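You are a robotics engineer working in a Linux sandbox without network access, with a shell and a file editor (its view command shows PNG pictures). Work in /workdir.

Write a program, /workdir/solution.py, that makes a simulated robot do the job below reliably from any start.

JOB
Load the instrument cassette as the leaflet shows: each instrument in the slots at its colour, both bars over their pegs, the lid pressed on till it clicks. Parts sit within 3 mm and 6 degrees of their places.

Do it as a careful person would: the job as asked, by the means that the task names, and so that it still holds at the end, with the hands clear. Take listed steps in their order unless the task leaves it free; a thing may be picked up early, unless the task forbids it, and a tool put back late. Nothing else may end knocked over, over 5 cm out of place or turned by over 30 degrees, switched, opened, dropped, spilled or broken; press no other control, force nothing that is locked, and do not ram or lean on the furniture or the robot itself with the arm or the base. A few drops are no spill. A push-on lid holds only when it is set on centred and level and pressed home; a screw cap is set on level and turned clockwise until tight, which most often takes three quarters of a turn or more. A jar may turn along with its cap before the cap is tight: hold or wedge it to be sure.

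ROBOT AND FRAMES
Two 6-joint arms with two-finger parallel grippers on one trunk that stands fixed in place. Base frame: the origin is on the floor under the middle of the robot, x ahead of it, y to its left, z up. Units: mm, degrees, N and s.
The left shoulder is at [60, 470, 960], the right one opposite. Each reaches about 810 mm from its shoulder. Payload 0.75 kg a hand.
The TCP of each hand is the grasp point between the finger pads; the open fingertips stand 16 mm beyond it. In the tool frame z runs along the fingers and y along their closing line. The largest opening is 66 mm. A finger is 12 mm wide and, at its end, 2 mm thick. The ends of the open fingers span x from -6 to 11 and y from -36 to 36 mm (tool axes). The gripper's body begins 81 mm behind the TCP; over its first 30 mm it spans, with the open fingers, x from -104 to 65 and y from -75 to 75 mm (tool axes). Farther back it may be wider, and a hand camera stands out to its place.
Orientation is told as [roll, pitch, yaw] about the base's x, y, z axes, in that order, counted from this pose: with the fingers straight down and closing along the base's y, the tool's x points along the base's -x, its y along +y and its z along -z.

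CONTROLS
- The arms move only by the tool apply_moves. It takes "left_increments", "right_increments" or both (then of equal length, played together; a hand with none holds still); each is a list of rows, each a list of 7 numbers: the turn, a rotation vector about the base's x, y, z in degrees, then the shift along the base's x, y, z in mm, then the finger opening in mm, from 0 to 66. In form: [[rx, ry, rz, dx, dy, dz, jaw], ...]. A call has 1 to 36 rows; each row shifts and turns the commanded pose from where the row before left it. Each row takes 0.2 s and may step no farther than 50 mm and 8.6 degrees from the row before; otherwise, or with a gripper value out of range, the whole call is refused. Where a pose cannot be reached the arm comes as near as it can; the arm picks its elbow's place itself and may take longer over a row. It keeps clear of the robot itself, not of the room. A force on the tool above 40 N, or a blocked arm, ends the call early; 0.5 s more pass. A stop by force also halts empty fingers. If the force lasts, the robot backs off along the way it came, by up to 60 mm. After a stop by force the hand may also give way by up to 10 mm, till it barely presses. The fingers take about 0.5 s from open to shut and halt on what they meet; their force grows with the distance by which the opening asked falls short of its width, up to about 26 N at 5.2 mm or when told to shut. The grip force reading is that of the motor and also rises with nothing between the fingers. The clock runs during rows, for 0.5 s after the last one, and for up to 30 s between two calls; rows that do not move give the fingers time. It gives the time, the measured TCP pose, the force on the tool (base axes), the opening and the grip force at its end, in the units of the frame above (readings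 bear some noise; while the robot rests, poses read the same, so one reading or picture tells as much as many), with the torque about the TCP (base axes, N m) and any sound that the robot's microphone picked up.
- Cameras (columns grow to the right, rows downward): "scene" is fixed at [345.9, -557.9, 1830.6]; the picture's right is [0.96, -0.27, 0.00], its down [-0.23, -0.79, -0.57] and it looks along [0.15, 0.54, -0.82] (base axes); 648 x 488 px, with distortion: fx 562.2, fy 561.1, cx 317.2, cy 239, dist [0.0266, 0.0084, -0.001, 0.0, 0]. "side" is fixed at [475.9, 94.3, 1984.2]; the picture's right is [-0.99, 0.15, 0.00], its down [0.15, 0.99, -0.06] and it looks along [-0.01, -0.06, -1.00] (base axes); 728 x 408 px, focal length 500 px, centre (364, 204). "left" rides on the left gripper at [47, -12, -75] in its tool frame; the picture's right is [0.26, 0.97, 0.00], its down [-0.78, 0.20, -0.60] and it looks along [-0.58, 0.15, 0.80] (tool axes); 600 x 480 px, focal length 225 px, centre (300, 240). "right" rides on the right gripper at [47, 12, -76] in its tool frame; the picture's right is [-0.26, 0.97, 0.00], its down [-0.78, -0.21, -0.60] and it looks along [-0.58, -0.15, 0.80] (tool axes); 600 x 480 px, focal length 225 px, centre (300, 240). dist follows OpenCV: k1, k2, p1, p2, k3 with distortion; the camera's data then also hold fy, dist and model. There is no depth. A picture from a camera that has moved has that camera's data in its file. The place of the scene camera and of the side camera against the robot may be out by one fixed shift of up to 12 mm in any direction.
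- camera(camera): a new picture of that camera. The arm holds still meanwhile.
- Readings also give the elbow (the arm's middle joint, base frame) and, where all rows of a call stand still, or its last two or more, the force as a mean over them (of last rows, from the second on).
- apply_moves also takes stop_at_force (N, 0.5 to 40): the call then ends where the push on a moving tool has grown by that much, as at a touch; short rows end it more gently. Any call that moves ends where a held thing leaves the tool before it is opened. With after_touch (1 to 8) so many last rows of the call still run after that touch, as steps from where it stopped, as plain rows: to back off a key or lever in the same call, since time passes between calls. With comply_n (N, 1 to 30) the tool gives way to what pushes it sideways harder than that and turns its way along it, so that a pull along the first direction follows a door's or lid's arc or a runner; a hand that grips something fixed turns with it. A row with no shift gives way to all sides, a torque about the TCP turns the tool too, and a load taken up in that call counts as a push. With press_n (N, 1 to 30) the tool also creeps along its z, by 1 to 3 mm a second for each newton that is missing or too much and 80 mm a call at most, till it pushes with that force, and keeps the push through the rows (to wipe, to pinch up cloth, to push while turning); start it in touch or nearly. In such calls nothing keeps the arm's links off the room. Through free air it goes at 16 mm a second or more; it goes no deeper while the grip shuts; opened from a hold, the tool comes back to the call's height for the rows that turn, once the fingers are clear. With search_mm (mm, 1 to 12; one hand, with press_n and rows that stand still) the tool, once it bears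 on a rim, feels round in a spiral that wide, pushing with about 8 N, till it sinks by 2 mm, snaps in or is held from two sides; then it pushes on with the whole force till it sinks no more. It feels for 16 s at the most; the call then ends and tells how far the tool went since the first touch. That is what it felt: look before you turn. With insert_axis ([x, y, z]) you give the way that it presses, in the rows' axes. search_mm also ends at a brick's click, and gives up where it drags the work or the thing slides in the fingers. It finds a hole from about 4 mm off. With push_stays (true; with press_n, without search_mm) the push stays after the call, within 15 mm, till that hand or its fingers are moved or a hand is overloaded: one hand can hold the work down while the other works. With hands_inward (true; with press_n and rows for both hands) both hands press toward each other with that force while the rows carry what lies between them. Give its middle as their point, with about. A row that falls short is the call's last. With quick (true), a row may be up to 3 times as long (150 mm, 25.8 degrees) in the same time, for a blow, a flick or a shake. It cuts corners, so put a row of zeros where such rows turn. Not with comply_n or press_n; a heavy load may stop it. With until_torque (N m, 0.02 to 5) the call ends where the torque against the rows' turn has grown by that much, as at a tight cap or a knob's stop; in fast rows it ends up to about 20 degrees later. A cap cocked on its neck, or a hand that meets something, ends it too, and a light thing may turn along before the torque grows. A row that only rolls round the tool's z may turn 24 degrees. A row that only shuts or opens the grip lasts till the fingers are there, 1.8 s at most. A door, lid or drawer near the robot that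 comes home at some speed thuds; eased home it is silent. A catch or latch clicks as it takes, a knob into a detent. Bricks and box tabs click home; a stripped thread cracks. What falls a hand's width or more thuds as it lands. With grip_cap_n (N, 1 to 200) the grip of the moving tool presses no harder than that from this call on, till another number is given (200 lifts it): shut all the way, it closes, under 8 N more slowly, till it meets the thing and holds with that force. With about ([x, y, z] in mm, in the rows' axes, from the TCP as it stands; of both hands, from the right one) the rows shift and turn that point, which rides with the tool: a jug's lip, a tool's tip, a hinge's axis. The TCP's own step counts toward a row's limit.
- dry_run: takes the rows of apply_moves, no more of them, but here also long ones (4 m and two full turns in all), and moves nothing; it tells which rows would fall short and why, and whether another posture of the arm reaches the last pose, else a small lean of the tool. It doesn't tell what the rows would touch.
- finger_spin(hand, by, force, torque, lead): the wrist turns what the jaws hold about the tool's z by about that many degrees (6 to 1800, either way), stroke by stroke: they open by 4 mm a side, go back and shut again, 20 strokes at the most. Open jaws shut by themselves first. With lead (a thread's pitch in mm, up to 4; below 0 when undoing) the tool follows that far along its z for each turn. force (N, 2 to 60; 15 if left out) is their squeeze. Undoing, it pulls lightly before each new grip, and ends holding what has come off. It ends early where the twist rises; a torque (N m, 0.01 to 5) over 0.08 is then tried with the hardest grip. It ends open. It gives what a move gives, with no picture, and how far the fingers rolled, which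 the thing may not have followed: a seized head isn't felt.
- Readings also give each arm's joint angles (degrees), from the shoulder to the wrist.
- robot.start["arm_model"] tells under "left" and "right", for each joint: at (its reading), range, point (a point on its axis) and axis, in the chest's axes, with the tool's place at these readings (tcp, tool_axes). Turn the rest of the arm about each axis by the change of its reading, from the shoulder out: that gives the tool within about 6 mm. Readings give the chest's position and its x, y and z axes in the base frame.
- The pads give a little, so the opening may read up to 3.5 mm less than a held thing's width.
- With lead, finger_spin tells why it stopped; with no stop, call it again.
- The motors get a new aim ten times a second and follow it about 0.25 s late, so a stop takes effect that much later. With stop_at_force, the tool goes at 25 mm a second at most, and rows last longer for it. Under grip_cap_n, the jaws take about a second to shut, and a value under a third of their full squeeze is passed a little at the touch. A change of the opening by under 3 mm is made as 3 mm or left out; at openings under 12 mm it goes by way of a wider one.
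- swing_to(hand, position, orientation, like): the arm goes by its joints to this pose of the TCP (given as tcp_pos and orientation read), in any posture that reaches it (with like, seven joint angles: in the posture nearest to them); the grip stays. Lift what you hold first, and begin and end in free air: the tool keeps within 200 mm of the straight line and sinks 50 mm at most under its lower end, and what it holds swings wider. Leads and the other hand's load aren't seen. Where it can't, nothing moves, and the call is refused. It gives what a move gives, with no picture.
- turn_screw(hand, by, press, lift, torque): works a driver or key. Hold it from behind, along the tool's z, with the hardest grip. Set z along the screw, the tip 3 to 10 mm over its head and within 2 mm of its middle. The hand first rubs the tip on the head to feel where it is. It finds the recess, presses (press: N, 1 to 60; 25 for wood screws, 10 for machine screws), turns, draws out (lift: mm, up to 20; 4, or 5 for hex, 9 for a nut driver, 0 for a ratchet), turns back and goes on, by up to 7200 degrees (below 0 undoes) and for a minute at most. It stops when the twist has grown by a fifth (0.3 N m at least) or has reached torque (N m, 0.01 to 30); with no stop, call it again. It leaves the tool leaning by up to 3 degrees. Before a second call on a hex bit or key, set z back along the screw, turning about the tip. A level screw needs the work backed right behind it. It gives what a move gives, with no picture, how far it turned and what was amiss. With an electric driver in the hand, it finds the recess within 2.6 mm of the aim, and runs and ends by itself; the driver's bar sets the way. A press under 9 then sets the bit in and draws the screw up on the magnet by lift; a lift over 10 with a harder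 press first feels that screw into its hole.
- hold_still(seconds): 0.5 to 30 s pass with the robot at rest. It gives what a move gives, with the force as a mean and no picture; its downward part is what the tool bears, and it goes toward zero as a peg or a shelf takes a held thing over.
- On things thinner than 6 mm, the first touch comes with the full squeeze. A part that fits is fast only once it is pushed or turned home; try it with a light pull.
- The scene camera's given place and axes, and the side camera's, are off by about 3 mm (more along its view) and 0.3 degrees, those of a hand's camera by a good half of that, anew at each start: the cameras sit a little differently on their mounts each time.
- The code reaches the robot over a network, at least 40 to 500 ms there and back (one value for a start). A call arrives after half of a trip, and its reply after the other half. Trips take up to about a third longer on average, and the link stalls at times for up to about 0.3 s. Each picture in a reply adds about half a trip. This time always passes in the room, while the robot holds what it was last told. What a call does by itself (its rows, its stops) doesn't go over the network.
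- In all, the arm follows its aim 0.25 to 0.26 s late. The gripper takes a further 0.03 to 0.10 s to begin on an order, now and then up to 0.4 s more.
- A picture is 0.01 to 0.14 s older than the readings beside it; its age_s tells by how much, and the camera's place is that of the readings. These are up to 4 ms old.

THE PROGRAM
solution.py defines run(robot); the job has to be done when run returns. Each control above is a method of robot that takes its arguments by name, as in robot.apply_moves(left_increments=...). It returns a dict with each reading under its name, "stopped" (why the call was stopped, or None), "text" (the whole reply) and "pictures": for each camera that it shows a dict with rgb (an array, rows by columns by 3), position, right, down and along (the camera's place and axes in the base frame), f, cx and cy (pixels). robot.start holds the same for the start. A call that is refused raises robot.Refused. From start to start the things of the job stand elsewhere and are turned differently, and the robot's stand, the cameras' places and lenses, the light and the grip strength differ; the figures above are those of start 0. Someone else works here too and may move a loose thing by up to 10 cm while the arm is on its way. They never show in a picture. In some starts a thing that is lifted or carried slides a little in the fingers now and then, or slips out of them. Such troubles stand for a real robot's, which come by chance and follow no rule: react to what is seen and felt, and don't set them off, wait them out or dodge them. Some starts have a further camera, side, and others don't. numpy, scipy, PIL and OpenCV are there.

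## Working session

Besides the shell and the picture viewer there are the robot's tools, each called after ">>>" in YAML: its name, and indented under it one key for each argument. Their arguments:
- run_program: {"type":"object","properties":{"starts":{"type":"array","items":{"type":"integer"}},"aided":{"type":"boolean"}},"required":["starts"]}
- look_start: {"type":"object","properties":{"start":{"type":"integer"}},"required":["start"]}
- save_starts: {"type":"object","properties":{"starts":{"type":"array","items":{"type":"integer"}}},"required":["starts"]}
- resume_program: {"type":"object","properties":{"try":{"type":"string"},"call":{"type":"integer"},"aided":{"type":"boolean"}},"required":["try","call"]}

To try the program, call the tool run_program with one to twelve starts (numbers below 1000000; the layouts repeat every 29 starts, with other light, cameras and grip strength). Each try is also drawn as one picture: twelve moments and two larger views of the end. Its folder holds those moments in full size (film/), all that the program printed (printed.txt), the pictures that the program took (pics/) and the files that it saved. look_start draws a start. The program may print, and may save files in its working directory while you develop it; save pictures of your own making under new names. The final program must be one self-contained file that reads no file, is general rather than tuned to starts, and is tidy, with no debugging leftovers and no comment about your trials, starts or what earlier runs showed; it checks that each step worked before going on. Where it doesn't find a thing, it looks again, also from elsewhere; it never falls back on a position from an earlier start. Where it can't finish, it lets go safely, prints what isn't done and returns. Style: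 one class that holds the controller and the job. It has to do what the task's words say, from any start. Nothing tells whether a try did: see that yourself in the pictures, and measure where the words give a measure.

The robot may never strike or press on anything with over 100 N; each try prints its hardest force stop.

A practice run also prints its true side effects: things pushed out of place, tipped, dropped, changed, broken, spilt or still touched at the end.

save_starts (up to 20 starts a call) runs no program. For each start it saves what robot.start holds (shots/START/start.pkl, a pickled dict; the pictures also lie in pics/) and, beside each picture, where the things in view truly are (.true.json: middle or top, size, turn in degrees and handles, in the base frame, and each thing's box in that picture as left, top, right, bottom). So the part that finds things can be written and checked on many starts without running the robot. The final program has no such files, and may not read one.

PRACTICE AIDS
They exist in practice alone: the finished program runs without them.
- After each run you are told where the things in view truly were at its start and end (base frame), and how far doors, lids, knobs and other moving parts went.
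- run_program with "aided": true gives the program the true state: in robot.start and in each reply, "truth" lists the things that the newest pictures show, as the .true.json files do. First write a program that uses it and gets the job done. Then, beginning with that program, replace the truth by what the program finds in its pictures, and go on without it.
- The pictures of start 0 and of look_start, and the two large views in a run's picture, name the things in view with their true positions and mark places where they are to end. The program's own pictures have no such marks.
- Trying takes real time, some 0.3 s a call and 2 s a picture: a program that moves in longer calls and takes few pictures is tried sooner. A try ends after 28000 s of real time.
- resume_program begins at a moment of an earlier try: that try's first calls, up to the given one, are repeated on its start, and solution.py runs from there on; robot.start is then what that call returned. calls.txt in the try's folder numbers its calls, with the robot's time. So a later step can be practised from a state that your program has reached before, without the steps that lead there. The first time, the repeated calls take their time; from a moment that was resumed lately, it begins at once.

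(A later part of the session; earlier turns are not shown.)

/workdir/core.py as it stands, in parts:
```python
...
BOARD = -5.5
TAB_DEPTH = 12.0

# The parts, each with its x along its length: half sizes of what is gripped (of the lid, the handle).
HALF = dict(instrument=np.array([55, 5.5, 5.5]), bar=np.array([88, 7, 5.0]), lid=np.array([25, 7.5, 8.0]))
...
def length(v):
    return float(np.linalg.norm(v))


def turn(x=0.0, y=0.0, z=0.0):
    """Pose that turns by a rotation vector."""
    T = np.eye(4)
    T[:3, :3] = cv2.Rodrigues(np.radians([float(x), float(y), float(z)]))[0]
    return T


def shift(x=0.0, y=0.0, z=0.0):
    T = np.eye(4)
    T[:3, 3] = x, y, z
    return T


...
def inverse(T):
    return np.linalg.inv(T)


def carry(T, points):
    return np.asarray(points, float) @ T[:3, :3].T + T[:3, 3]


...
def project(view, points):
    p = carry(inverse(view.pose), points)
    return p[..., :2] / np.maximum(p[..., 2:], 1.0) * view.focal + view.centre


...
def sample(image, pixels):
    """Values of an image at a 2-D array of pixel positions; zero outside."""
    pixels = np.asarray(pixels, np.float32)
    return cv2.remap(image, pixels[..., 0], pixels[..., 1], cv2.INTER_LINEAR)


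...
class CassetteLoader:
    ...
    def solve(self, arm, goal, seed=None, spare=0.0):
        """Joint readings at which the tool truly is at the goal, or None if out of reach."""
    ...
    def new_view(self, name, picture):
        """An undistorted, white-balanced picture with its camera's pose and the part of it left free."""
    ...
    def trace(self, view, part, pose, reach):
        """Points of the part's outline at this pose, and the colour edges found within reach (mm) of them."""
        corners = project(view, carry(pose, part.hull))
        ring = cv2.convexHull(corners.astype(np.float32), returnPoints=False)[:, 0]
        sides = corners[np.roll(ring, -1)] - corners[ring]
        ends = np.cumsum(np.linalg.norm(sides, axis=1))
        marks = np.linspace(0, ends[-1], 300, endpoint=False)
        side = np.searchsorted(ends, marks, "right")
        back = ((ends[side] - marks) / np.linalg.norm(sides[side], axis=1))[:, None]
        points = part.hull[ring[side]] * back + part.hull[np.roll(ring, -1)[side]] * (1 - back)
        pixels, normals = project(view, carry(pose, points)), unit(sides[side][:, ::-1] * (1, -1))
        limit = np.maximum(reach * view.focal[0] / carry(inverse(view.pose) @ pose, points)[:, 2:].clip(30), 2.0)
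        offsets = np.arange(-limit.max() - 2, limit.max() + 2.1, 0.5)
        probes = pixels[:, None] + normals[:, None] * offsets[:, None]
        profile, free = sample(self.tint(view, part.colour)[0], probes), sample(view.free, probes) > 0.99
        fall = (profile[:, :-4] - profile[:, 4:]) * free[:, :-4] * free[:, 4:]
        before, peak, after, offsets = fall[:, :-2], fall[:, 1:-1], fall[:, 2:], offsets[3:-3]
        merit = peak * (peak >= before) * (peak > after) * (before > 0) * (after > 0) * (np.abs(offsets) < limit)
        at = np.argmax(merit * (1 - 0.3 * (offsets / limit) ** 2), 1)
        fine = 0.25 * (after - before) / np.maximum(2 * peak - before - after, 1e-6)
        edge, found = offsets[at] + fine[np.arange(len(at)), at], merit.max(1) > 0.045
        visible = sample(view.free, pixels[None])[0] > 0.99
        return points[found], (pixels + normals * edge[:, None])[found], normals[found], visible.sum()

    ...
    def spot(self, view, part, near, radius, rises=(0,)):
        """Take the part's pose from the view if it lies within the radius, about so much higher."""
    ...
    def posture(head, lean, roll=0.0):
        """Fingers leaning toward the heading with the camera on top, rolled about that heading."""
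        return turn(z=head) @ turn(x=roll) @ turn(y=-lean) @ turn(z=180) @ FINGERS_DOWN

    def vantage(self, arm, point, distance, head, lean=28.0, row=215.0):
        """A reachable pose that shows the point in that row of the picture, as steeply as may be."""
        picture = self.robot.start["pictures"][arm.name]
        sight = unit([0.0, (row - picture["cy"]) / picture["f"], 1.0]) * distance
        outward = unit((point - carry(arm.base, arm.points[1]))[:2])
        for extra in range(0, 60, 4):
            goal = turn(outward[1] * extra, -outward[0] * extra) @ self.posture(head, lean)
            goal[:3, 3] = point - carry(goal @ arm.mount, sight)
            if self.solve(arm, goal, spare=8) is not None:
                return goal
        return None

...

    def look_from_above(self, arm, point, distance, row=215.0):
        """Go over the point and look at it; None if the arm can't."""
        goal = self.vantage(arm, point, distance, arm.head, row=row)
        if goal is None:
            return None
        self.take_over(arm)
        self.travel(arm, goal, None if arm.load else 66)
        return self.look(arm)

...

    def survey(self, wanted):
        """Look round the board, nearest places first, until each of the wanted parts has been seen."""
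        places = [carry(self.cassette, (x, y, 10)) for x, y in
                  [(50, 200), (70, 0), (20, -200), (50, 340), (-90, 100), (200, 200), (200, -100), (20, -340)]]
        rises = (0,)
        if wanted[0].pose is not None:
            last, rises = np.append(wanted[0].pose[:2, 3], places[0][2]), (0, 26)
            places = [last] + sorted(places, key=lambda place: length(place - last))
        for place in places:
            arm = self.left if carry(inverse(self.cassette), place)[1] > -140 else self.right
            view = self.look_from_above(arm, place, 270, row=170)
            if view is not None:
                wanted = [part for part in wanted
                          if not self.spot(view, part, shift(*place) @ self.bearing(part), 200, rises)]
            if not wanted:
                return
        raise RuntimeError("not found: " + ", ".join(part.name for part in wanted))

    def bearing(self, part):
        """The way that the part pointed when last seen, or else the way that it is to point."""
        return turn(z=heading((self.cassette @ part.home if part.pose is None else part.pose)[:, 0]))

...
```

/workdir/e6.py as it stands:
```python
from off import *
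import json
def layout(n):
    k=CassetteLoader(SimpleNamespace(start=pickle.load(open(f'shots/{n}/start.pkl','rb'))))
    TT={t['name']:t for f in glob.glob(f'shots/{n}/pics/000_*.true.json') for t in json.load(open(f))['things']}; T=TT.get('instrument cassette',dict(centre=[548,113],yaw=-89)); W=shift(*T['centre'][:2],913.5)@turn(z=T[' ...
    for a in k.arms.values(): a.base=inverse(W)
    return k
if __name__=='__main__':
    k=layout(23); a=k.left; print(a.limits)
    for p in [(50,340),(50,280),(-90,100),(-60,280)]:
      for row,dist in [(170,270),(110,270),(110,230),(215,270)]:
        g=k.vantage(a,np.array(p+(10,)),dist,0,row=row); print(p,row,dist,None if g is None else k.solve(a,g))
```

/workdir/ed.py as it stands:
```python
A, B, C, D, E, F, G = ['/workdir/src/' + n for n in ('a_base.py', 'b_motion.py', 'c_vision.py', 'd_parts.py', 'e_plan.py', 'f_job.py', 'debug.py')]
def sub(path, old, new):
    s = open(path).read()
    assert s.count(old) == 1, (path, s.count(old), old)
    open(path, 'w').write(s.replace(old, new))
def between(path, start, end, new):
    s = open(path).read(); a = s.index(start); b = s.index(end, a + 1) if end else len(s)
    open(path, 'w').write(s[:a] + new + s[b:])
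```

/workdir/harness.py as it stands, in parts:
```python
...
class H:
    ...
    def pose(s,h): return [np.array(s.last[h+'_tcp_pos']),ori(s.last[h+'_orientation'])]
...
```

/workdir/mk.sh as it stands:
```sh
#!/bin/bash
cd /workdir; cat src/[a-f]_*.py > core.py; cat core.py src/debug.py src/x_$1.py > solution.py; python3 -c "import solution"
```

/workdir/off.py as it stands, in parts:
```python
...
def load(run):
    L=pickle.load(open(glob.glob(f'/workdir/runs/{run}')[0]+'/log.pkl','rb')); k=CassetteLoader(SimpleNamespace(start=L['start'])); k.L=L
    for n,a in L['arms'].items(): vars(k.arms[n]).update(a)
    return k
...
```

```bash
cd /workdir && python3 - <<'EOF'
from ed import *
between(E, '        for extra in range(0, 60, 4):', '            goal[:3, 3] = point', '''        for extra, turned in product(range(0, 60, 4), (0, 25, -25)):
            goal = turn(outward[1] * extra, -outward[0] * extra) @ self.posture(head + turned, lean)
''')
sub(D, 'points)[:, 2:].clip(30), 2.0)', 'points)[:, 2:].clip(30), 3.5)')
EOF
./mk.sh job; cat > e7.py <<'EOF'
from e6 import *
G=np.array([(x,y,5) for x in range(-110,231,20) for y in range(-360,401,20)],float)
def cover(places,dist,row,radius,show=False):
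    tot=np.zeros(len(G)); first=[]; miss=0
    for n in range(0,29,2):
        k=layout(n); c=np.zeros((len(places),2,len(G)),bool)
        for j,p in enumerate(places):
            a=k.left if p[1]>-140 else k.right; g=k.vantage(a,np.array(p+(10,)),dist,a.head,row=row)
            if g is None: miss+=1; continue
            a.q=k.solve(a,g); v=k.new_view(a.name,k.robot.start['pictures'][a.name])
            for o,ax in enumerate([(1,0,0),(0,1,0)]):
                P=G[:,None]+np.outer(np.linspace(-55,55,12),ax)
                c[j,o]=(sample(v.free,project(v,P)).mean(1)>.75)&(np.linalg.norm(G[:,:2]-p,axis=1)<radius-5)&(np.linalg.norm(G-v.pose[:3,3],axis=1)<420)
            if j==0: first.append(min(sample(v.free,project(v,[[(x,y,11) for x in np.linspace(-55,55,12)]])).mean() for y in 126+31*np.arange(6)))
        tot+=c.any(0).all(0)
    print(dist,row,radius,'cover %.3f'%(tot.mean()/15),'unreach',miss,'first',np.round(first,1))
    if show:
        for r in tot.reshape(18,-1)[::-1,::-1]: print(''.join('#' if t==15 else '%x'%int(t) for t in r))
cover([(50, 200), (70, 0), (20, -200), (50, 340), (-90, 100), (200, 200), (200, -100), (20, -340)],270,170,200,True)
for d,r in [(270,170),(270,140),(300,140),(300,170)]:
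    cover([(10, 215), (70, 0), (10, -210), (90, 290), (-60,300), (-60, 40), (170, 150), (150, -150), (-60, -260)],d,r,240,True)
EOF
python3 e7.py
```

```text
270 170 200 cover 0.952 unreach 0 first [0.6 0.6 0.6 0.6 0.6 0.6 0.6 0.6 0.6 0.6 0.6 0.6 0.6 0.6 0.6]
0###################1##############0000
0####8##########ce##8##############aaac
8#8################################aac#
#######################################
#######################################
################################8######
###############################6######5
######################################5
#######################################
#######################################
7######################################
09####8################################
0bb####################################
077####################################
077########################9###########
777########################99##########
777######################c990##########
777######################99900########3
270 170 240 cover 0.957 unreach 0 first [1. 1. 1. 1. 1. 1. 1. 1. 1. 1. 1. 1. 1. 1. 1.]
00###########################d#aaac0000
0#############################aaac#7500
c#################################75555
####################################777
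######################################3
#####################################43
#####################################33
#####################################ea
#######################################
#######################################
######################################a
#####################################aa
#####################################aa
#######################################
2d#####################################
1d#####################################
10c###########ce#######################
0cce###########c#######################
270 140 240 cover 0.954 unreach 0 first [0.8 0.8 0.8 0.8 0.8 0.8 0.8 0.8 0.8 0.8 0.8 0.8 0.8 0.8 0.9]
000003########################cc#cc0000
000###########################c##cccc00
0##############################ccccd633
0##############################ccc##346
e######################################
#######################################
######################################6
######################################3
#62###################################b
#######################################
######################################0
#####################################cc
#####################################cc
#####################################cc
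#######################################
#######################################
18#####################################
1##e###################################
300 140 240 cover 0.969 unreach 0 first [1. 1. 1. 1. 1. 1. 1. 1. 1. 1. 1. 1. 1. 1. 1.]
000e##########################d###a0000
0################################aac#00
0##############################ccc##755
d###################################777
#######################################
#######################################
######################################7
######################################c
######################################d
#######################################
######################################1
#####################################aa
######################################a
######################################a
#######################################
#######################################
1e#####################################
1e#####################################
300 170 240 cover 0.967 unreach 0 first [1. 1. 1. 1. 1. 1. 1. 1. 1. 1. 1. 1. 1. 1. 1.]
03##########################d##ccc#0000
##############################c####8600
##################################87888
####################################888
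######################################4
#####################################94
#####################################54
#######################################
#######################################
#######################################
######################################9
#####################################a9
######################################9
#######################################
1######################################
1######################################
1cd############d#######################
0cc############c#######################
```

```bash
cd /workdir && python3 - <<'EOF'
from ed import *
between(E, '    def survey(self, wanted):', '    def bearing(', '''    def survey(self, wanted):
        """Look round the board, nearest places first and then from closer by, until all wanted parts are seen."""
        places, rises = [carry(self.cassette, (x, y, 10)) for x, y in LOOKOUTS], (0,)
        if wanted[0].pose is not None:
            last, rises = np.append(wanted[0].pose[:2, 3], places[0][2]), (0, 26)
            places = [last] + sorted(places, key=lambda place: length(place - last))
        for (distance, row), place in product([(280, 165), (200, 120)], places):
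            arm = self.left if carry(inverse(self.cassette), place)[1] > -140 else self.right
            view = self.look_from_above(arm, place, distance, row)
            if view is not None:
                wanted = [part for part in wanted
                          if not self.spot(view, part, shift(*place) @ self.bearing(part), 240, rises)]
            if not wanted:
                return
        raise RuntimeError("not found: " + ", ".join(part.name for part in wanted))

''')
sub(E, 'def look_from_above(self, arm, point, distance, row=215.0):', 'def look_from_above(self, arm, point, distance, row):')
sub(A, 'TAB_DEPTH = 12.0\n', '''TAB_DEPTH = 12.0
LOOKOUTS = [(10, 215), (70, 0), (10, -210), (90, 290), (-60, 300), (-60, 40), (170, 150), (150, -150), (-60, -260)]
''')
EOF
./mk.sh job; python3 - <<'EOF'
from off import *
import time
for r,i in (('021_start52',11),('021_start52',14),('021_start46',10),('021_start53',11)):
    k=load(r); v=view(k,i); t=time.time()
    for p in k.parts[:8]: p.pose=None
    for p in k.parts[:8]:
        k.last_fit=None; ok=k.spot(v,p,shift(10,215,10)@turn(z=0 if p.kind=='instrument' else -90),240); print(r,p.name,ok and p.pose[:3,3],k.last_fit and k.last_fit[0])
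    print(time.time()-t)
EOF
python3 e4.py 021_start53 021_start42 021_start66 021_start41 020_start17; sed -n '/PLAN first bar/,$p' runs/021_start66/log.txt | grep -v floor | cut -c1-200
```

```text
021_start52 green instrument [  0.07 125.36   9.74] (300, 300, 300, 0.02, 1)
021_start52 red instrument False None
021_start52 blue instrument [ -0.03 187.97  10.36] (300, 300, 300, 0.2, 1)
021_start52 orange instrument [ -0.04 219.34   9.68] (300, 300, 300, 0.45, 1)
021_start52 purple instrument [  0.05 156.73   9.86] (300, 300, 300, 0.11, 1)
021_start52 yellow instrument [ -0.03 250.57   9.45] (300, 300, 300, 0.47, 1)
021_start52 first bar [145.66 192.65   6.29] (300, 290, 300, 0.61, 1)
021_start52 second bar False None
1.765911340713501
021_start52 green instrument [  1.22 127.22   8.9 ] (300, 274, 300, 0.22, 1)
021_start52 red instrument [ -0.76 282.86  10.  ] (202, 194, 202, 0.06, 0)
021_start52 blue instrument [  0.69 189.52  10.  ] (281, 278, 283, 0.21, 0)
021_start52 orange instrument [ -0.39 220.79  10.  ] (253, 245, 254, 0.48, 0)
021_start52 purple instrument [  0.92 158.36  10.38] (300, 295, 300, 0.2, 1)
021_start52 yellow instrument [ -0.46 252.01  10.  ] (226, 219, 227, 0.48, 0)
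021_start52 first bar False None
021_start52 second bar False None
1.251331090927124
021_start46 green instrument [ -1.26 126.99  11.29] (300, 299, 300, -0.22, 1)
021_start46 red instrument False None
021_start46 blue instrument [ -1.4  188.96  10.86] (300, 298, 300, -0.13, 1)
021_start46 orange instrument [ -1.33 220.24  11.36] (300, 300, 300, -0.01, 1)
021_start46 purple instrument [ -1.01 157.85  10.58] (300, 295, 300, -0.15, 1)
021_start46 yellow instrument [ -1.33 251.36  10.94] (300, 300, 300, 0.03, 1)
021_start46 first bar [144.32 193.57   6.37] (300, 289, 300, 0.45, 1)
021_start46 second bar False None
1.5442759990692139
021_start53 green instrument False None
021_start53 red instrument False None
021_start53 blue instrument False None
021_start53 orange instrument False None
021_start53 purple instrument False None
021_start53 yellow instrument False None
021_start53 first bar [147.47 194.64   3.71] (264, 261, 269, 0.61, 1)
021_start53 second bar False None
1.4868786334991455
   ('bar', 'in', False, 0)              6 med [-0.27 26.87 -0.06  0.99] mad [0.18 0.72 0.12 0.  ] min [-0.41 25.13 -0.38  0.97] max [ 1.1  29.71  0.05  0.99]
   ('bar', 'in', False, 1)              19 med [ 0.03 23.52 -0.1   0.94] mad [0.96 0.51 0.16 0.03] min [-1.19 22.77 -0.45  0.77] max [ 3.99 27.91  0.26  0.98]
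   ('bar', 'in', True, 1)               4 med [ 0.39 22.52  0.49  0.94] mad [0.16 0.13 0.01 0.01] min [ 0.22 22.43  0.47  0.93] max [ 0.59 22.85  0.5   0.95]
   ('bar', 'rest', False, 0)            3 med [-0.13  7.58 -0.51  0.91] mad [1.   2.49 0.01 0.09] min [-5.06  4.94 -0.52  0.67] max [0.55 9.26 0.23 0.96]
   ('bar', 'rest', False, 1)            22 med [-0.31  8.38 -0.09  0.97] mad [0.4  0.94 0.12 0.02] min [-1.71  4.44 -0.48  0.82] max [ 0.47 38.59  0.27  1.  ]
   ('bar', 'rest', True, 1)             11 med [0.55 6.25 0.4  0.96] mad [0.33 0.52 0.26 0.03] min [-2.09 -1.46 -1.17  0.89] max [ 1.1  12.03  0.63  0.99]
   ('instrument', 'in', False, 0)       4 med [ 0.07 14.27 -0.27  0.89] mad [0.26 0.49 0.06 0.03] min [-0.21 13.83 -0.36  0.84] max [ 0.33 14.98 -0.19  0.92]
   ('instrument', 'in', False, 1)       52 med [-0.24 11.97 -0.09  0.86] mad [0.29 0.84 0.08 0.07] min [-0.76 10.72 -0.31  0.69] max [ 0.71 13.86  0.15  0.98]
   ('instrument', 'in', True, 1)        4 med [-0.58 12.28 -0.15  0.9 ] mad [0.14 1.01 0.08 0.03] min [-0.74 11.4  -0.22  0.87] max [-0.23 13.08  0.04  0.96]
   ('instrument', 'rest', False, 1)     60 med [-0.23 11.15  0.11  0.95] mad [0.22 0.31 0.18 0.03] min [-1.3  10.62 -0.14  0.87] max [ 0.24 12.    0.48  0.99]
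   ('instrument', 'rest', True, 0)      1 med [ 0.2  11.   -0.    0.97] mad [0. 0. 0. 0.] min [ 0.2  11.   -0.    0.97] max [ 0.2  11.   -0.    0.97]
   ('instrument', 'rest', True, 1)      29 med [-0.11 10.83  0.01  1.  ] mad [0.19 1.   0.18 0.  ] min [-0.33  9.02 -0.32  0.95] max [ 0.3  12.98  0.37  1.  ]
   ('lid', 'in', False)                 8 med [ 0.9  44.25  0.    0.  ] mad [0.01 0.37 0.   0.  ] min [ 0.87 43.98  0.    0.  ] max [ 0.92 47.78  0.    0.  ]
   ('lid', 'rest', False)               10 med [ 0.89 12.77  0.    0.  ] mad [0.01 0.27 0.   0.  ] min [ 0.86 12.04  0.    0.  ] max [ 0.91 13.09  0.    0.  ]
   ('lid', 'rest', True)                5 med [ 0.94 12.74  0.    0.  ] mad [0.01 0.17 0.   0.  ] min [ 0.93 12.62  0.    0.  ] max [ 0.94 13.24  0.    0.  ]
186 PLAN first bar left z [ 0.5   0.   -0.87] y [-0. -1. -0.] off 20.0 jaw 26.0 goal [ 34.    0.   23.5   0.    0.  -90. ] 0.1
191    spot v45 first bar [145.  192.6   8.6   0.   -0.  -90.1] ((300, 294, 300, 0.11, 1), array([0.4 , 0.32]))
193    spot v46 first bar [145.2 192.4   8.5   0.   -0.  -90.1] ((300, 294, 300, 0.14, 1), array([0.55, 0.48]))
194    settle True 0 [-0.7  0.1 -1.6 -0.7  0.1 -1.6] -> [-0.7  0.1 -1.6 -0.7  0.1 -1.6] F [6.8, -0.7, 0.2]
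195    lower 0.1 1 [-1.3 -0.   0.1 -1.3 -0.   0. ] F [0.4, -0.3, 1.0]
195    settle True 0 [-1.3 -0.   0.1 -1.3 -0.   0. ] -> [-1.3 -0.   0.1 -1.3 -0.   0. ] F [0.4, -0.3, 1.0]
196    jaw 0 12.9 24.2
200    hand v47 True change [-0.7   0.26  0.49  0.    0.04 -0.43] at [ 34.9   1.4  55.5   0.2   0.3 -90.2] w 12.9 ((250, 238, 259, 0.08, 1), array([-0.74,  0.26,  0.48,  0.05,  0.01]))
203    hand v48 True change [-0.08 -0.09  0.6  -0.   -0.29  0.1 ] at [ 31.8  -1.2  35.9   0.7   1.  -89.7] w 12.9 ((253, 234, 259, -0.07, 1), array([-0.04, -0.1 ,  0.57, -0.08, -0.27]))
204    settle True 1 [-2.  -0.9  0.2 -2.8 -0.9 -0.1] -> [-0.   0.2 -0.1  0.2  0.2 -0. ] F [4.6, -3.7, -0.2]
205    lower -1.2 1 [-0.4  0.8 -1.2  0.4  0.8 -1.1] F [-3.7, 2.3, -0.1]
206    jaw 19.9 19.9 0.1
212    spot v49 first bar [ 34.    0.5  23.5  -0.   -0.  -90.1] ((293, 252, 300, -0.04, 1), array([-0.27,  1.34]))
212 ok fir 0.5 0.0 c186 p5
212 PLAN second bar left z [ 0.71  0.   -0.71] y [-0. -1. -0.] off 0.0 jaw 26.0 goal [-34.    0.   23.5   0.    0.  -90. ] 0.1
217    spot v50 second bar [145.   -7.1   8.3   0.    0.  -90. ] ((295, 290, 300, 0.13, 1), array([ 0.75, -0.33]))
219    spot v51 second bar [144.9  -7.    8.1   0.    0.  -90. ] ((297, 289, 300, 0.02, 1), array([ 0.76, -0.52]))
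221    settle True 1 [-0.6 -0.5 -3.5 -0.4 -0.5 -3.3] -> [-0.7  0.2 -2.3 -0.7  0.2 -2.1] F [5.2, -1.0, -0.7]
223    lower -0.3 2 [-0.6  1.4 -0.4 -1.   1.4 -0.3] F [1.4, -0.3, 1.3]
225    settle True 2 [-0.6  1.4 -0.4 -1.   1.4 -0.3] -> [ 0.3  1.  -5.3  0.2  1.  -5.3] F [3.5, -0.4, 0.4]
226    jaw 0 12.9 23.7
230    hand v52 True change [-1.16 -0.05  0.08 -0.   -0.81  0.09] at [-32.7   1.5  58.    0.2   1.  -89.7] w 12.9 ((255, 227, 260, -0.12, 1), array([-1.12, -0.06,  0.07, -0.17, -0.78]))
233    hand v53 True change [-0.22 -0.   -0.49  0.   -0.29  0.05] at [-32.9  -0.7  38.2   1.    1.3 -89.8] w 12.9 ((254, 236, 259, 0.05, 1), array([-0.15, -0.  , -0.46,  0.27, -0.24]))
236    settle True 3 [ 1.1 -0.4  2.5  0.5 -0.4  1.5] -> [-0.1  0.1 -0.1 -0.   0.1  0.1] F [-0.7, 0.6, 0.3]
238    lower 5.2 2 [1.1 0.2 6.1 1.1 0.2 4.4] F [-7.1, 7.8, 11.0]
240    hand v54 True change [-0.43 -0.07  0.43  0.   -0.6   0.19] at [-33.9  -0.2  38.4   1.2   1.8 -89.9] w 12.9 ((255, 239, 260, 0.03, 1), array([-0.37, -0.08,  0.46,  0.6 , -0.56]))
240    settle True 0 [-0.   0.1  3.4 -0.3  0.   1.1] -> [-0.   0.1  3.4 -0.3  0.   1.1] F [-0.2, -0.2, -2.2]
242    lower 6.3 2 [ 2.  -0.3  8.4  0.9 -0.4  4.3] F [-9.4, 9.0, 9.1]
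244    hand v55 True change [-0.08  0.   -0.1   0.    0.08 -0.1 ] at [-31.9   1.1  39.5   0.8   1.1 -90.1] w 12.9 ((256, 235, 262, 0.06, 1), array([-0.03, -0.  , -0.08,  0.46,  0.12]))
254    settle True 10 [1.7 1.4 3.5 1.9 1.4 3.2] -> [ 0.4 -0.1  0.8  0.2 -0.1  0.6] F [0.9, -0.9, -1.6]
256    lower 6.8 2 [-0.  -2.6  8.2  1.  -2.6  5.4] F [-7.8, 7.2, 9.9]
258    hand v56 True change [ 0.01 -0.04  0.06  0.   -0.22 -0.02] at [-33.5  -2.   36.5   1.    1.5 -90. ] w 12.9 ((253, 233, 259, 0.08, 1), array([ 0.1 , -0.04,  0.09,  0.43, -0.16]))
258    settle True 0 [ 0.2 -0.2  1.   0.2 -0.2 -0.3] -> [ 0.2 -0.2  1.   0.2 -0.2 -0.3] F [3.7, -1.0, -0.4]
260    lower 6.9 2 [ 1.2 -1.2  8.7  0.4 -1.2  5.1] F [-4.8, 6.3, 11.5]
262    hand v57 True change [-0.18  0.05  0.24  0.    0.05 -0.01] at [-34.4   2.   38.3   1.1   0.8 -90.3] w 12.9 ((256, 234, 262, 0.04, 1), array([-0.19,  0.04,  0.24,  0.68,  0.04]))
267    settle True 5 [-1.1  0.8  1.8 -0.3  0.8  2.4] -> [ 0.3 -0.1 -0.7  0.3 -0.1 -1. ] F [2.2, -2.2, -0.4]
269    lower 5.2 2 [ 1.4 -0.7  6.7  0.7 -0.7  3.7] F [-5.1, 5.5, 8.7]
271    hand v58 True change [ 0.29 -0.02  0.13  0.   -0.03 -0.08] at [-32.9  -1.7  40.8   1.2   1.5 -90.2] w 12.9 ((254, 227, 260, 0.06, 1), array([ 0.36, -0.02,  0.14,  0.36,  0.02]))
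281    settle True 10 [ 0.5 -1.4  5.4  1.  -1.4  3.9] -> [ 0.   0.1 -3.2  0.1  0.1 -0.5] F [-2.7, 1.5, 0.0]
282    lower 0.7 1 [ 0.2  1.2 -0.5  0.4  1.2  1.9] F [-1.9, 1.1, 0.1]
283    jaw 19.9 20.1 0.0
289    spot v59 second bar [-33.6  -0.1  23.8  -0.   -0.  -90.3] ((285, 228, 300, -0.17, 1), array([-0.25,  0.65]))
289 ok sec 0.4 0.3 c212 p10
291    spot v60 first bar [ 34.    0.4  22.9  -0.   -0.  -90.2] ((280, 262, 300, 0.42, 1), array([-0.04,  0.61]))
291    spot v60 second bar [-33.6  -0.1  23.9   0.    0.  -90.3] ((268, 264, 294, -0.18, 1), array([-0.06, -1.18]))
291 PLAN lid right z [ 0.    0.66 -0.75] y [ 1. -0. -0.] off 0.0 jaw 62.0 goal [-27.5 -21.7  49.    0.    0.  -66.7] 0.8
300    spot v61 lid [  20.7 -221.3   12.9    0.1   -0.2  -90. ] (17, 171, 199, 10, 10)
302    spot v62 lid [  20.7 -221.3   13.     0.1   -0.2  -90. ] (19, 167, 191, 10, 10)
308    settle True 5 [-0.8  0.6 -0.7 -0.8  0.6 -0.6] -> [ 0.6 -0.1  1.6  0.7 -0.1  1.6] F [4.5, 2.4, -0.4]
309    lower 0.7 1 [ 0.4 -0.4  0.7  0.5 -0.4  0.7] F [-1.1, -0.6, 0.5]
309    settle True 0 [ 0.4 -0.4  0.7  0.5 -0.4  0.7] -> [ 0.4 -0.4  0.7  0.5 -0.4  0.7] F [-1.1, -0.6, 0.5]
310    jaw 0 51.7 24.2
314    hand v63 True change [-0.02  0.05  0.14  0.01  0.25  0.15] at [-27.3 -21.3  71.7   0.3  -0.8 -66.8] w 51.7 (25, 155, 180, 8, 8)
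317    hand v64 True change [ 0.  0. -0. -0.  0.  0.] at [-26.7 -23.5  63.2   1.3   0.1 -66.8] w 51.7 (26, 155, 180, 8, 8)
321    settle True 4 [ 0.8 -1.6 -1.3  1.1 -1.5 -2.9] -> [ 0.   0.4  0.4 -0.   0.3  1. ] F [0.4, 0.8, -3.6]
324    lower 1.1 3 [1.  2.1 0.7 0.3 1.8 1.4] F [-2.1, -2.7, -0.6]
325    jaw 58.7 58.7 0.1
331    spot v65 lid [-27.2 -19.4  47.5   0.    2.3 -66.5] (23, 229, 248, 10, 10)
331 PLAN lid left z [ 0.5   0.   -0.87] y [-0. -1. -0.] off 0.0 jaw 27.0 goal [  0.   0.  44.   0.   0. -90.] 0.0
336    spot v66 lid [-27.2 -18.6  47.7   0.    2.2 -66.5] (23, 142, 156, 10, 10)
338    spot v67 lid [-27.3 -18.6  47.8   0.    2.2 -66.5] (23, 139, 156, 10, 10)
340    settle True 1 [-0.6 -1.9 -1.2 -0.4 -1.9 -1.4] -> [ 0.3  0.2 -2.6  0.3  0.3 -2.5] F [3.6, -1.8, 0.6]
341    lower -1.4 1 [ 0.2  1.3 -1.5 -0.1  1.2 -1.4] F [0.2, -0.2, 1.1]
341    settle True 0 [ 0.2  1.3 -1.5 -0.1  1.2 -1.4] -> [ 0.2  1.3 -1.5 -0.1  1.2 -1.4] F [0.2, -0.2, 1.1]
342    jaw 0 15.6 23.4
346    hand v68 True change [-0.13 -0.05 -0.03  0.13 -0.25 -0.26] at [  0.2  -1.1  69.1   0.3   0.3 -90.4] w 15.6 (28, 120, 142, 9, 9)
349    hand v69 True change [ 0.   -0.   -0.   -0.    0.    0.01] at [  1.1  -0.3  58.1   1.    1.1 -89.6] w 15.6 (28, 120, 142, 9, 9)
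358    settle True 9 [ 1.9 -0.4 -2.3  0.5 -0.4 -1.9] -> [-0.4 -0.  -0.7 -0.3 -0.  -1.4] F [-1.9, 0.9, -2.5]
360    lower 0.4 2 [ 0.1 -0.8  1.4  1.1 -0.8 -0.6] F [-3.3, 1.6, -0.3]
361     push [-2.0, 1.8, 10.2] [-0.12, -0.21, 0.01] [  0.7  -0.9  45.2  -0.2   0.7 -90.3] None
362     push [-0.7, 0.6, 13.5] [-0.09, -0.17, 0.01] [  0.6  -0.9  45.1  -0.2   0.7 -90.3] None
363     push [0.2, 0.3, 17.6] [-0.14, -0.2, 0.02] [  0.5  -0.7  45.   -0.3   0.8 -90.2] None
364     push [0.9, -1.8, 19.8] [-0.19, -0.23, 0.06] [  0.3  -0.3  45.   -0.4   0.8 -90.2] None
365    text ['heard: snap']
365     push [4.9, -4.7, 20.8] [-0.02, -0.21, -0.04] [  0.5  -0.3  42.2  -0.5   0.6 -90.2] snap
366     push [7.5, -5.8, 28.5] [-0.1, -0.11, -0.17] [  0.6  -0.3  42.2  -0.4   0.6 -90.2] None
367     push [-3.8, 1.8, -1.3] [0.03, -0.17, 0.07] [  0.3  -0.3  42.3  -0.5   0.5 -90.3] None
368    jaw 22.6 22.8 0.1
374    spot v70 lid [  0.6  -0.3  44.1  -0.   -0.  -89.9] (20, 196, 220, 10, 10)
374 ok lid 0.7 0.1 c291 p10
376    jaw 66 65.6 0.0
```

```bash
cd /workdir && cat > e8.py <<'EOF'
from off import *
np.set_printoptions(formatter={'float':lambda x:'%5.2f'%x})
k=load(sys.argv[1]); lo,hi=map(int,sys.argv[2:4])
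for c,n,q0,s0,a0,b0,t,N,q1,s1,a1 in k.L['M']:
    if lo<=c<=hi: print(c,N,'want',(t-q0),'got',q1-q0,'side',''.join('-0+'[int(x)+1] for x in s0),''.join('-0+'[int(x)+1] for x in s1),'lag',q1-a1)
EOF
python3 e8.py 021_start66 228 282
```

```text
228 9 want [12.31 -31.31 54.14  7.37 -23.61 -7.07] got [12.24 -31.39 54.19  7.44 -23.87 -7.11] side +---++ +-++-+ lag [-0.28  1.83  0.32 -0.43 -0.03 -0.36]
230 2 want [ 0.36  0.78 -0.39 -1.01  0.12  0.69] got [ 0.37  0.68 -0.48 -0.73  0.49  0.39] side +-++-+ ++--++ lag [-0.27  0.46  1.07  0.22  0.06 -0.65]
231 2 want [-0.01  0.78  2.45  3.74 -3.44 -5.01] got [ 0.02  0.86  2.19  3.36 -3.42 -4.41] side ++--++ ++++-- lag [-0.23  0.54 -0.02 -0.53  0.36  0.51]
233 1 want [ 0.00  0.00  0.00 -0.16  0.24  0.01] got [ 0.16  0.01  0.19 -0.27  0.06 -0.21] side ++++-- +++-+- lag [-0.07  0.55  0.17 -0.29 -0.11  0.28]
234 1 want [ 0.00  0.00  0.00 -0.17 -0.32  0.15] got [ 0.01  0.00 -0.00 -0.06  0.01  0.32] side +++-+- +++--+ lag [-0.06  0.55  0.17 -0.18  0.51 -0.10]
235 1 want [ 0.00  0.00  0.00 -0.16 -0.35 -0.15] got [ 0.00 -0.01  0.00 -0.23 -0.34 -0.11] side +++--+ +++--- lag [-0.06  0.54  0.17 -0.25  0.52  0.50]
236 5 want [ 0.00  1.15  0.00  0.00  0.00  0.00] got [-0.04  0.50  0.12  0.08 -0.28 -0.49] side +++--- +++--- lag [-0.10 -0.11  0.29 -0.17  0.24  0.02]
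237 3 want [ 0.00  0.60  0.00  0.00  0.00  0.00] got [-0.06  0.08 -0.02  0.21  0.09 -0.00] side +++--- +++--- lag [-0.16 -0.64  0.27  0.04  0.34  0.01]
238 2 want [-0.03 -0.64 -0.31 -0.07  0.64  0.62] got [-0.01 -0.64 -0.29  0.09  0.55  0.40] side +++--- +---++ lag [-0.03  1.81  1.03 -0.09  0.15 -0.28]
240 6 want [ 0.00  1.40  0.00  0.00  0.00  0.00] got [-0.09  0.77 -0.12  0.02  0.01  0.31] side +---++ ++--++ lag [-0.13 -0.09  0.91 -0.07  0.16  0.03]
241 3 want [ 0.00  0.71  0.00  0.00  0.00  0.00] got [-0.10  0.16 -0.14  0.29  0.22 -0.18] side ++--++ ++--++ lag [-0.22 -0.64  0.77  0.22  0.38 -0.15]
242 2 want [ 0.30 -0.76 -0.35 -1.76  0.28  1.25] got [-0.04 -0.73 -0.63 -1.82  0.86  1.37] side ++--++ +---++ lag [-0.38  1.83  0.74 -0.15  0.73 -0.16]
244 2 want [ 0.00  0.51  0.00  1.03  0.33 -0.22] got [ 0.12  0.35 -0.02  1.23 -0.06 -0.40] side +---++ ++-++- lag [-0.26  0.40  0.72 -0.31  0.35  0.22]
245 1 want [ 0.00  0.10  0.00 -0.71  0.22  0.50] got [ 0.01  0.01  0.00 -0.47 -0.08  0.03] side ++-++- ++--++ lag [-0.24  0.31  0.72  0.29  0.04 -0.81]
246 1 want [ 0.00  0.00  0.00 -0.29  0.29  0.50] got [ 0.01  0.28 -0.01 -0.29  0.48  0.47] side ++--++ ++--++ lag [-0.23  0.59  0.71  0.29  0.24 -0.83]
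247 1 want [ 0.00  0.00  0.00 -0.03 -0.22  0.04] got [-0.01  0.00  0.01 -0.25 -0.12  0.60] side ++--++ ++---+ lag [-0.25  0.59  0.72  0.07  0.61 -0.26]
248 1 want [ 0.00 -0.19  0.00  0.25 -0.07 -0.59] got [-0.00 -0.27  0.01  0.39 -0.30 -0.72] side ++---+ +--+-- lag [-0.25  1.78  0.73 -0.15  0.39  0.16]
249 1 want [ 0.00  0.00  0.00 -0.11  0.22  0.12] got [ 0.00 -0.12  0.00 -0.66  0.09  0.52] side +--+-- +---++ lag [-0.25  1.65  0.73 -0.34 -0.03  0.01]
250 1 want [ 0.00  0.00  0.00  0.53  0.13 -0.39] got [ 0.00 -0.00 -0.03  1.18  0.04 -0.91] side +---++ +--++- lag [-0.25  1.65  0.70 -0.05 -0.12  0.05]
251 2 want [ 0.00  0.21  0.00 -0.69  0.12  0.56] got [ 0.01  0.43  0.04 -0.79  0.48  0.50] side +--++- ++--++ lag [-0.24  0.59  0.73  0.20  0.24 -0.58]
252 1 want [ 0.00 -0.23  0.00  0.14 -0.41  0.00] got [ 0.02 -0.13 -0.01 -0.19 -0.49  0.51] side ++--++ +--+-+ lag [-0.22  1.96  0.72 -0.49  0.44 -0.07]
253 1 want [ 0.00  0.00  0.00  0.26  0.06 -0.45] got [ 0.01 -0.17 -0.02  0.19 -0.00 -0.40] side +--+-+ +--++- lag [-0.22  1.79  0.70 -0.56  0.09  0.54]
254 5 want [ 0.00  1.23  0.00  0.00  0.00  0.00] got [ 0.04  0.84 -0.43  0.49  0.29 -0.60] side +--++- ++-++- lag [-0.18  0.12  0.27 -0.07  0.38 -0.06]
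255 3 want [ 0.00  0.76  0.00  0.00  0.00  0.00] got [-0.04  0.07 -0.05  0.10  0.05 -0.02] side ++-++- ++-++- lag [-0.22 -0.56  0.22  0.03  0.43 -0.08]
256 2 want [ 0.34 -1.12  0.61 -0.85 -1.12  0.48] got [ 0.30 -0.93  0.70 -0.39 -1.24  0.02] side ++-++- +-+--+ lag [-0.26  1.99 -0.04  0.27  0.25 -0.48]
258 5 want [ 0.00  1.19  0.00  0.00  0.00  0.00] got [ 0.08  0.50 -0.14 -0.19 -0.08  0.51] side +-+--+ +++--+ lag [-0.18  0.03 -0.18  0.08  0.17  0.04]
259 3 want [ 0.00  0.75  0.00  0.00  0.00  0.00] got [-0.12  0.11 -0.03  0.56  0.17 -0.31] side +++--+ +++--+ lag [-0.31 -0.61 -0.21  0.64  0.34 -0.28]
260 2 want [-0.13 -1.16  0.49 -1.03  0.16  0.21] got [-0.10 -1.23  0.43 -1.57  0.50  0.51] side +++--+ --+-++ lag [ 0.16  1.91 -0.11 -0.27  0.31 -0.18]
262 1 want [ 0.00  0.32  0.00  0.41 -0.28 -0.09] got [-0.01  0.15  0.14  0.31 -0.47 -0.12] side --+-++ -+++-- lag [ 0.15  0.48  0.03 -0.73  0.41  0.35]
263 1 want [ 0.00  0.00  0.00  0.36  0.03 -0.28] got [ 0.00  0.04  0.13  1.00 -0.32 -0.59] side -+++-- -+++-- lag [ 0.15  0.52  0.16 -0.08  0.05  0.03]
264 1 want [ 0.00  0.00  0.00 -0.42  0.19  0.03] got [-0.00  0.06 -0.02 -0.52  0.58 -0.18] side -+++-- -++-+- lag [ 0.15  0.58  0.14  0.17  0.16 -0.18]
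265 1 want [ 0.00  0.00  0.00  0.07 -0.37  0.25] got [ 0.03  0.15  0.02 -0.28 -0.35  0.98] side -++-+- -+++-+ lag [ 0.18  0.72  0.16 -0.54  0.46 -0.01]
266 1 want [ 0.00 -0.18  0.00  0.28 -0.08 -0.71] got [-0.03 -0.06  0.00  0.41 -0.14 -0.89] side -+++-+ --++-- lag [ 0.15  2.11  0.16 -0.41  0.40  0.37]
267 4 want [ 0.00  1.06  0.00  0.00  0.00  0.00] got [-0.06  0.52  0.09  0.72 -0.17 -0.77] side --++-- -+++-- lag [ 0.09  0.30  0.25  0.31  0.23 -0.39]
268 3 want [ 0.00  0.61  0.00  0.00  0.00  0.00] got [-0.02  0.05 -0.02 -0.03  0.05  0.47] side -+++-- -+++-- lag [ 0.06 -0.26  0.23  0.28  0.28  0.07]
269 2 want [ 0.23 -0.65 -0.51 -1.10  0.38  1.00] got [ 0.18 -0.67 -0.83 -0.87  0.53  0.80] side -+++-- +---++ lag [-0.29  2.09  0.67  0.17  0.27 -0.39]
271 2 want [ 0.00  0.34  0.00 -0.75  0.36  1.02] got [ 0.05  0.19 -0.03 -0.33  0.21  0.40] side +---++ ++--++ lag [-0.25  0.66  0.65  0.59  0.11 -1.01]
272 1 want [ 0.00  0.14  0.00 -0.63  0.11  0.78] got [ 0.08  0.12  0.01 -1.27  0.02  1.51] side ++--++ ++--++ lag [-0.17  0.64  0.66 -0.05  0.02 -0.28]
273 1 want [ 0.00  0.00  0.00  0.35 -0.04 -0.57] got [ 0.04 -0.00 -0.00  0.01  0.05  0.01] side ++--++ ++-++- lag [-0.13  0.64  0.65 -0.75  0.11  0.87]
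274 1 want [ 0.00  0.00  0.00  0.16 -0.15 -0.48] got [ 0.04  0.12 -0.23 -0.03 -0.06 -0.32] side ++-++- ++-+-- lag [-0.09  0.76  0.42 -0.95  0.48  1.02]
275 1 want [ 0.00  0.00  0.00 -0.34  0.13  0.42] got [-0.01 -0.00 -0.00 -0.01  0.07 -0.12] side ++-+-- ++--++ lag [-0.10  0.76  0.42 -0.26  0.14 -0.07]
276 1 want [ 0.00  0.00  0.00 -0.30  0.07  0.52] got [ 0.00 -0.01  0.01  0.00  0.00  0.00] side ++--++ ++--++ lag [-0.09  0.75  0.43  0.04  0.08 -0.59]
277 1 want [ 0.00  0.00  0.00 -0.30  0.05  0.51] got [-0.03  0.01  0.02 -0.46  0.20  0.93] side ++--++ ++--++ lag [-0.12  0.76  0.45 -0.12  0.23 -0.17]
278 1 want [ 0.00  0.00  0.00  0.32 -0.12 -0.54] got [ 0.00  0.00  0.01 -0.01 -0.10  0.00] side ++--++ ++-+-- lag [-0.12  0.76  0.45 -0.81  0.53  0.93]
279 1 want [ 0.00  0.00  0.00  0.33 -0.03 -0.54] got [ 0.01  0.04 -0.04  1.18 -0.12 -1.51] side ++-+-- ++-+-- lag [-0.11  0.80  0.41  0.04  0.43 -0.04]
280 1 want [ 0.00  0.00  0.00 -0.97  0.13  1.08] got [ 0.02  0.03  0.02 -1.08  0.08  1.12] side ++-+-- ++--++ lag [-0.09  0.84  0.42  0.29  0.11 -0.56]
281 4 want [ 0.00  0.96  0.00  0.00  0.00  0.00] got [-0.08  0.79 -0.01 -0.40  0.23  0.26] side ++--++ ++--++ lag [-0.18  0.67  0.41 -0.11  0.33 -0.30]
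```

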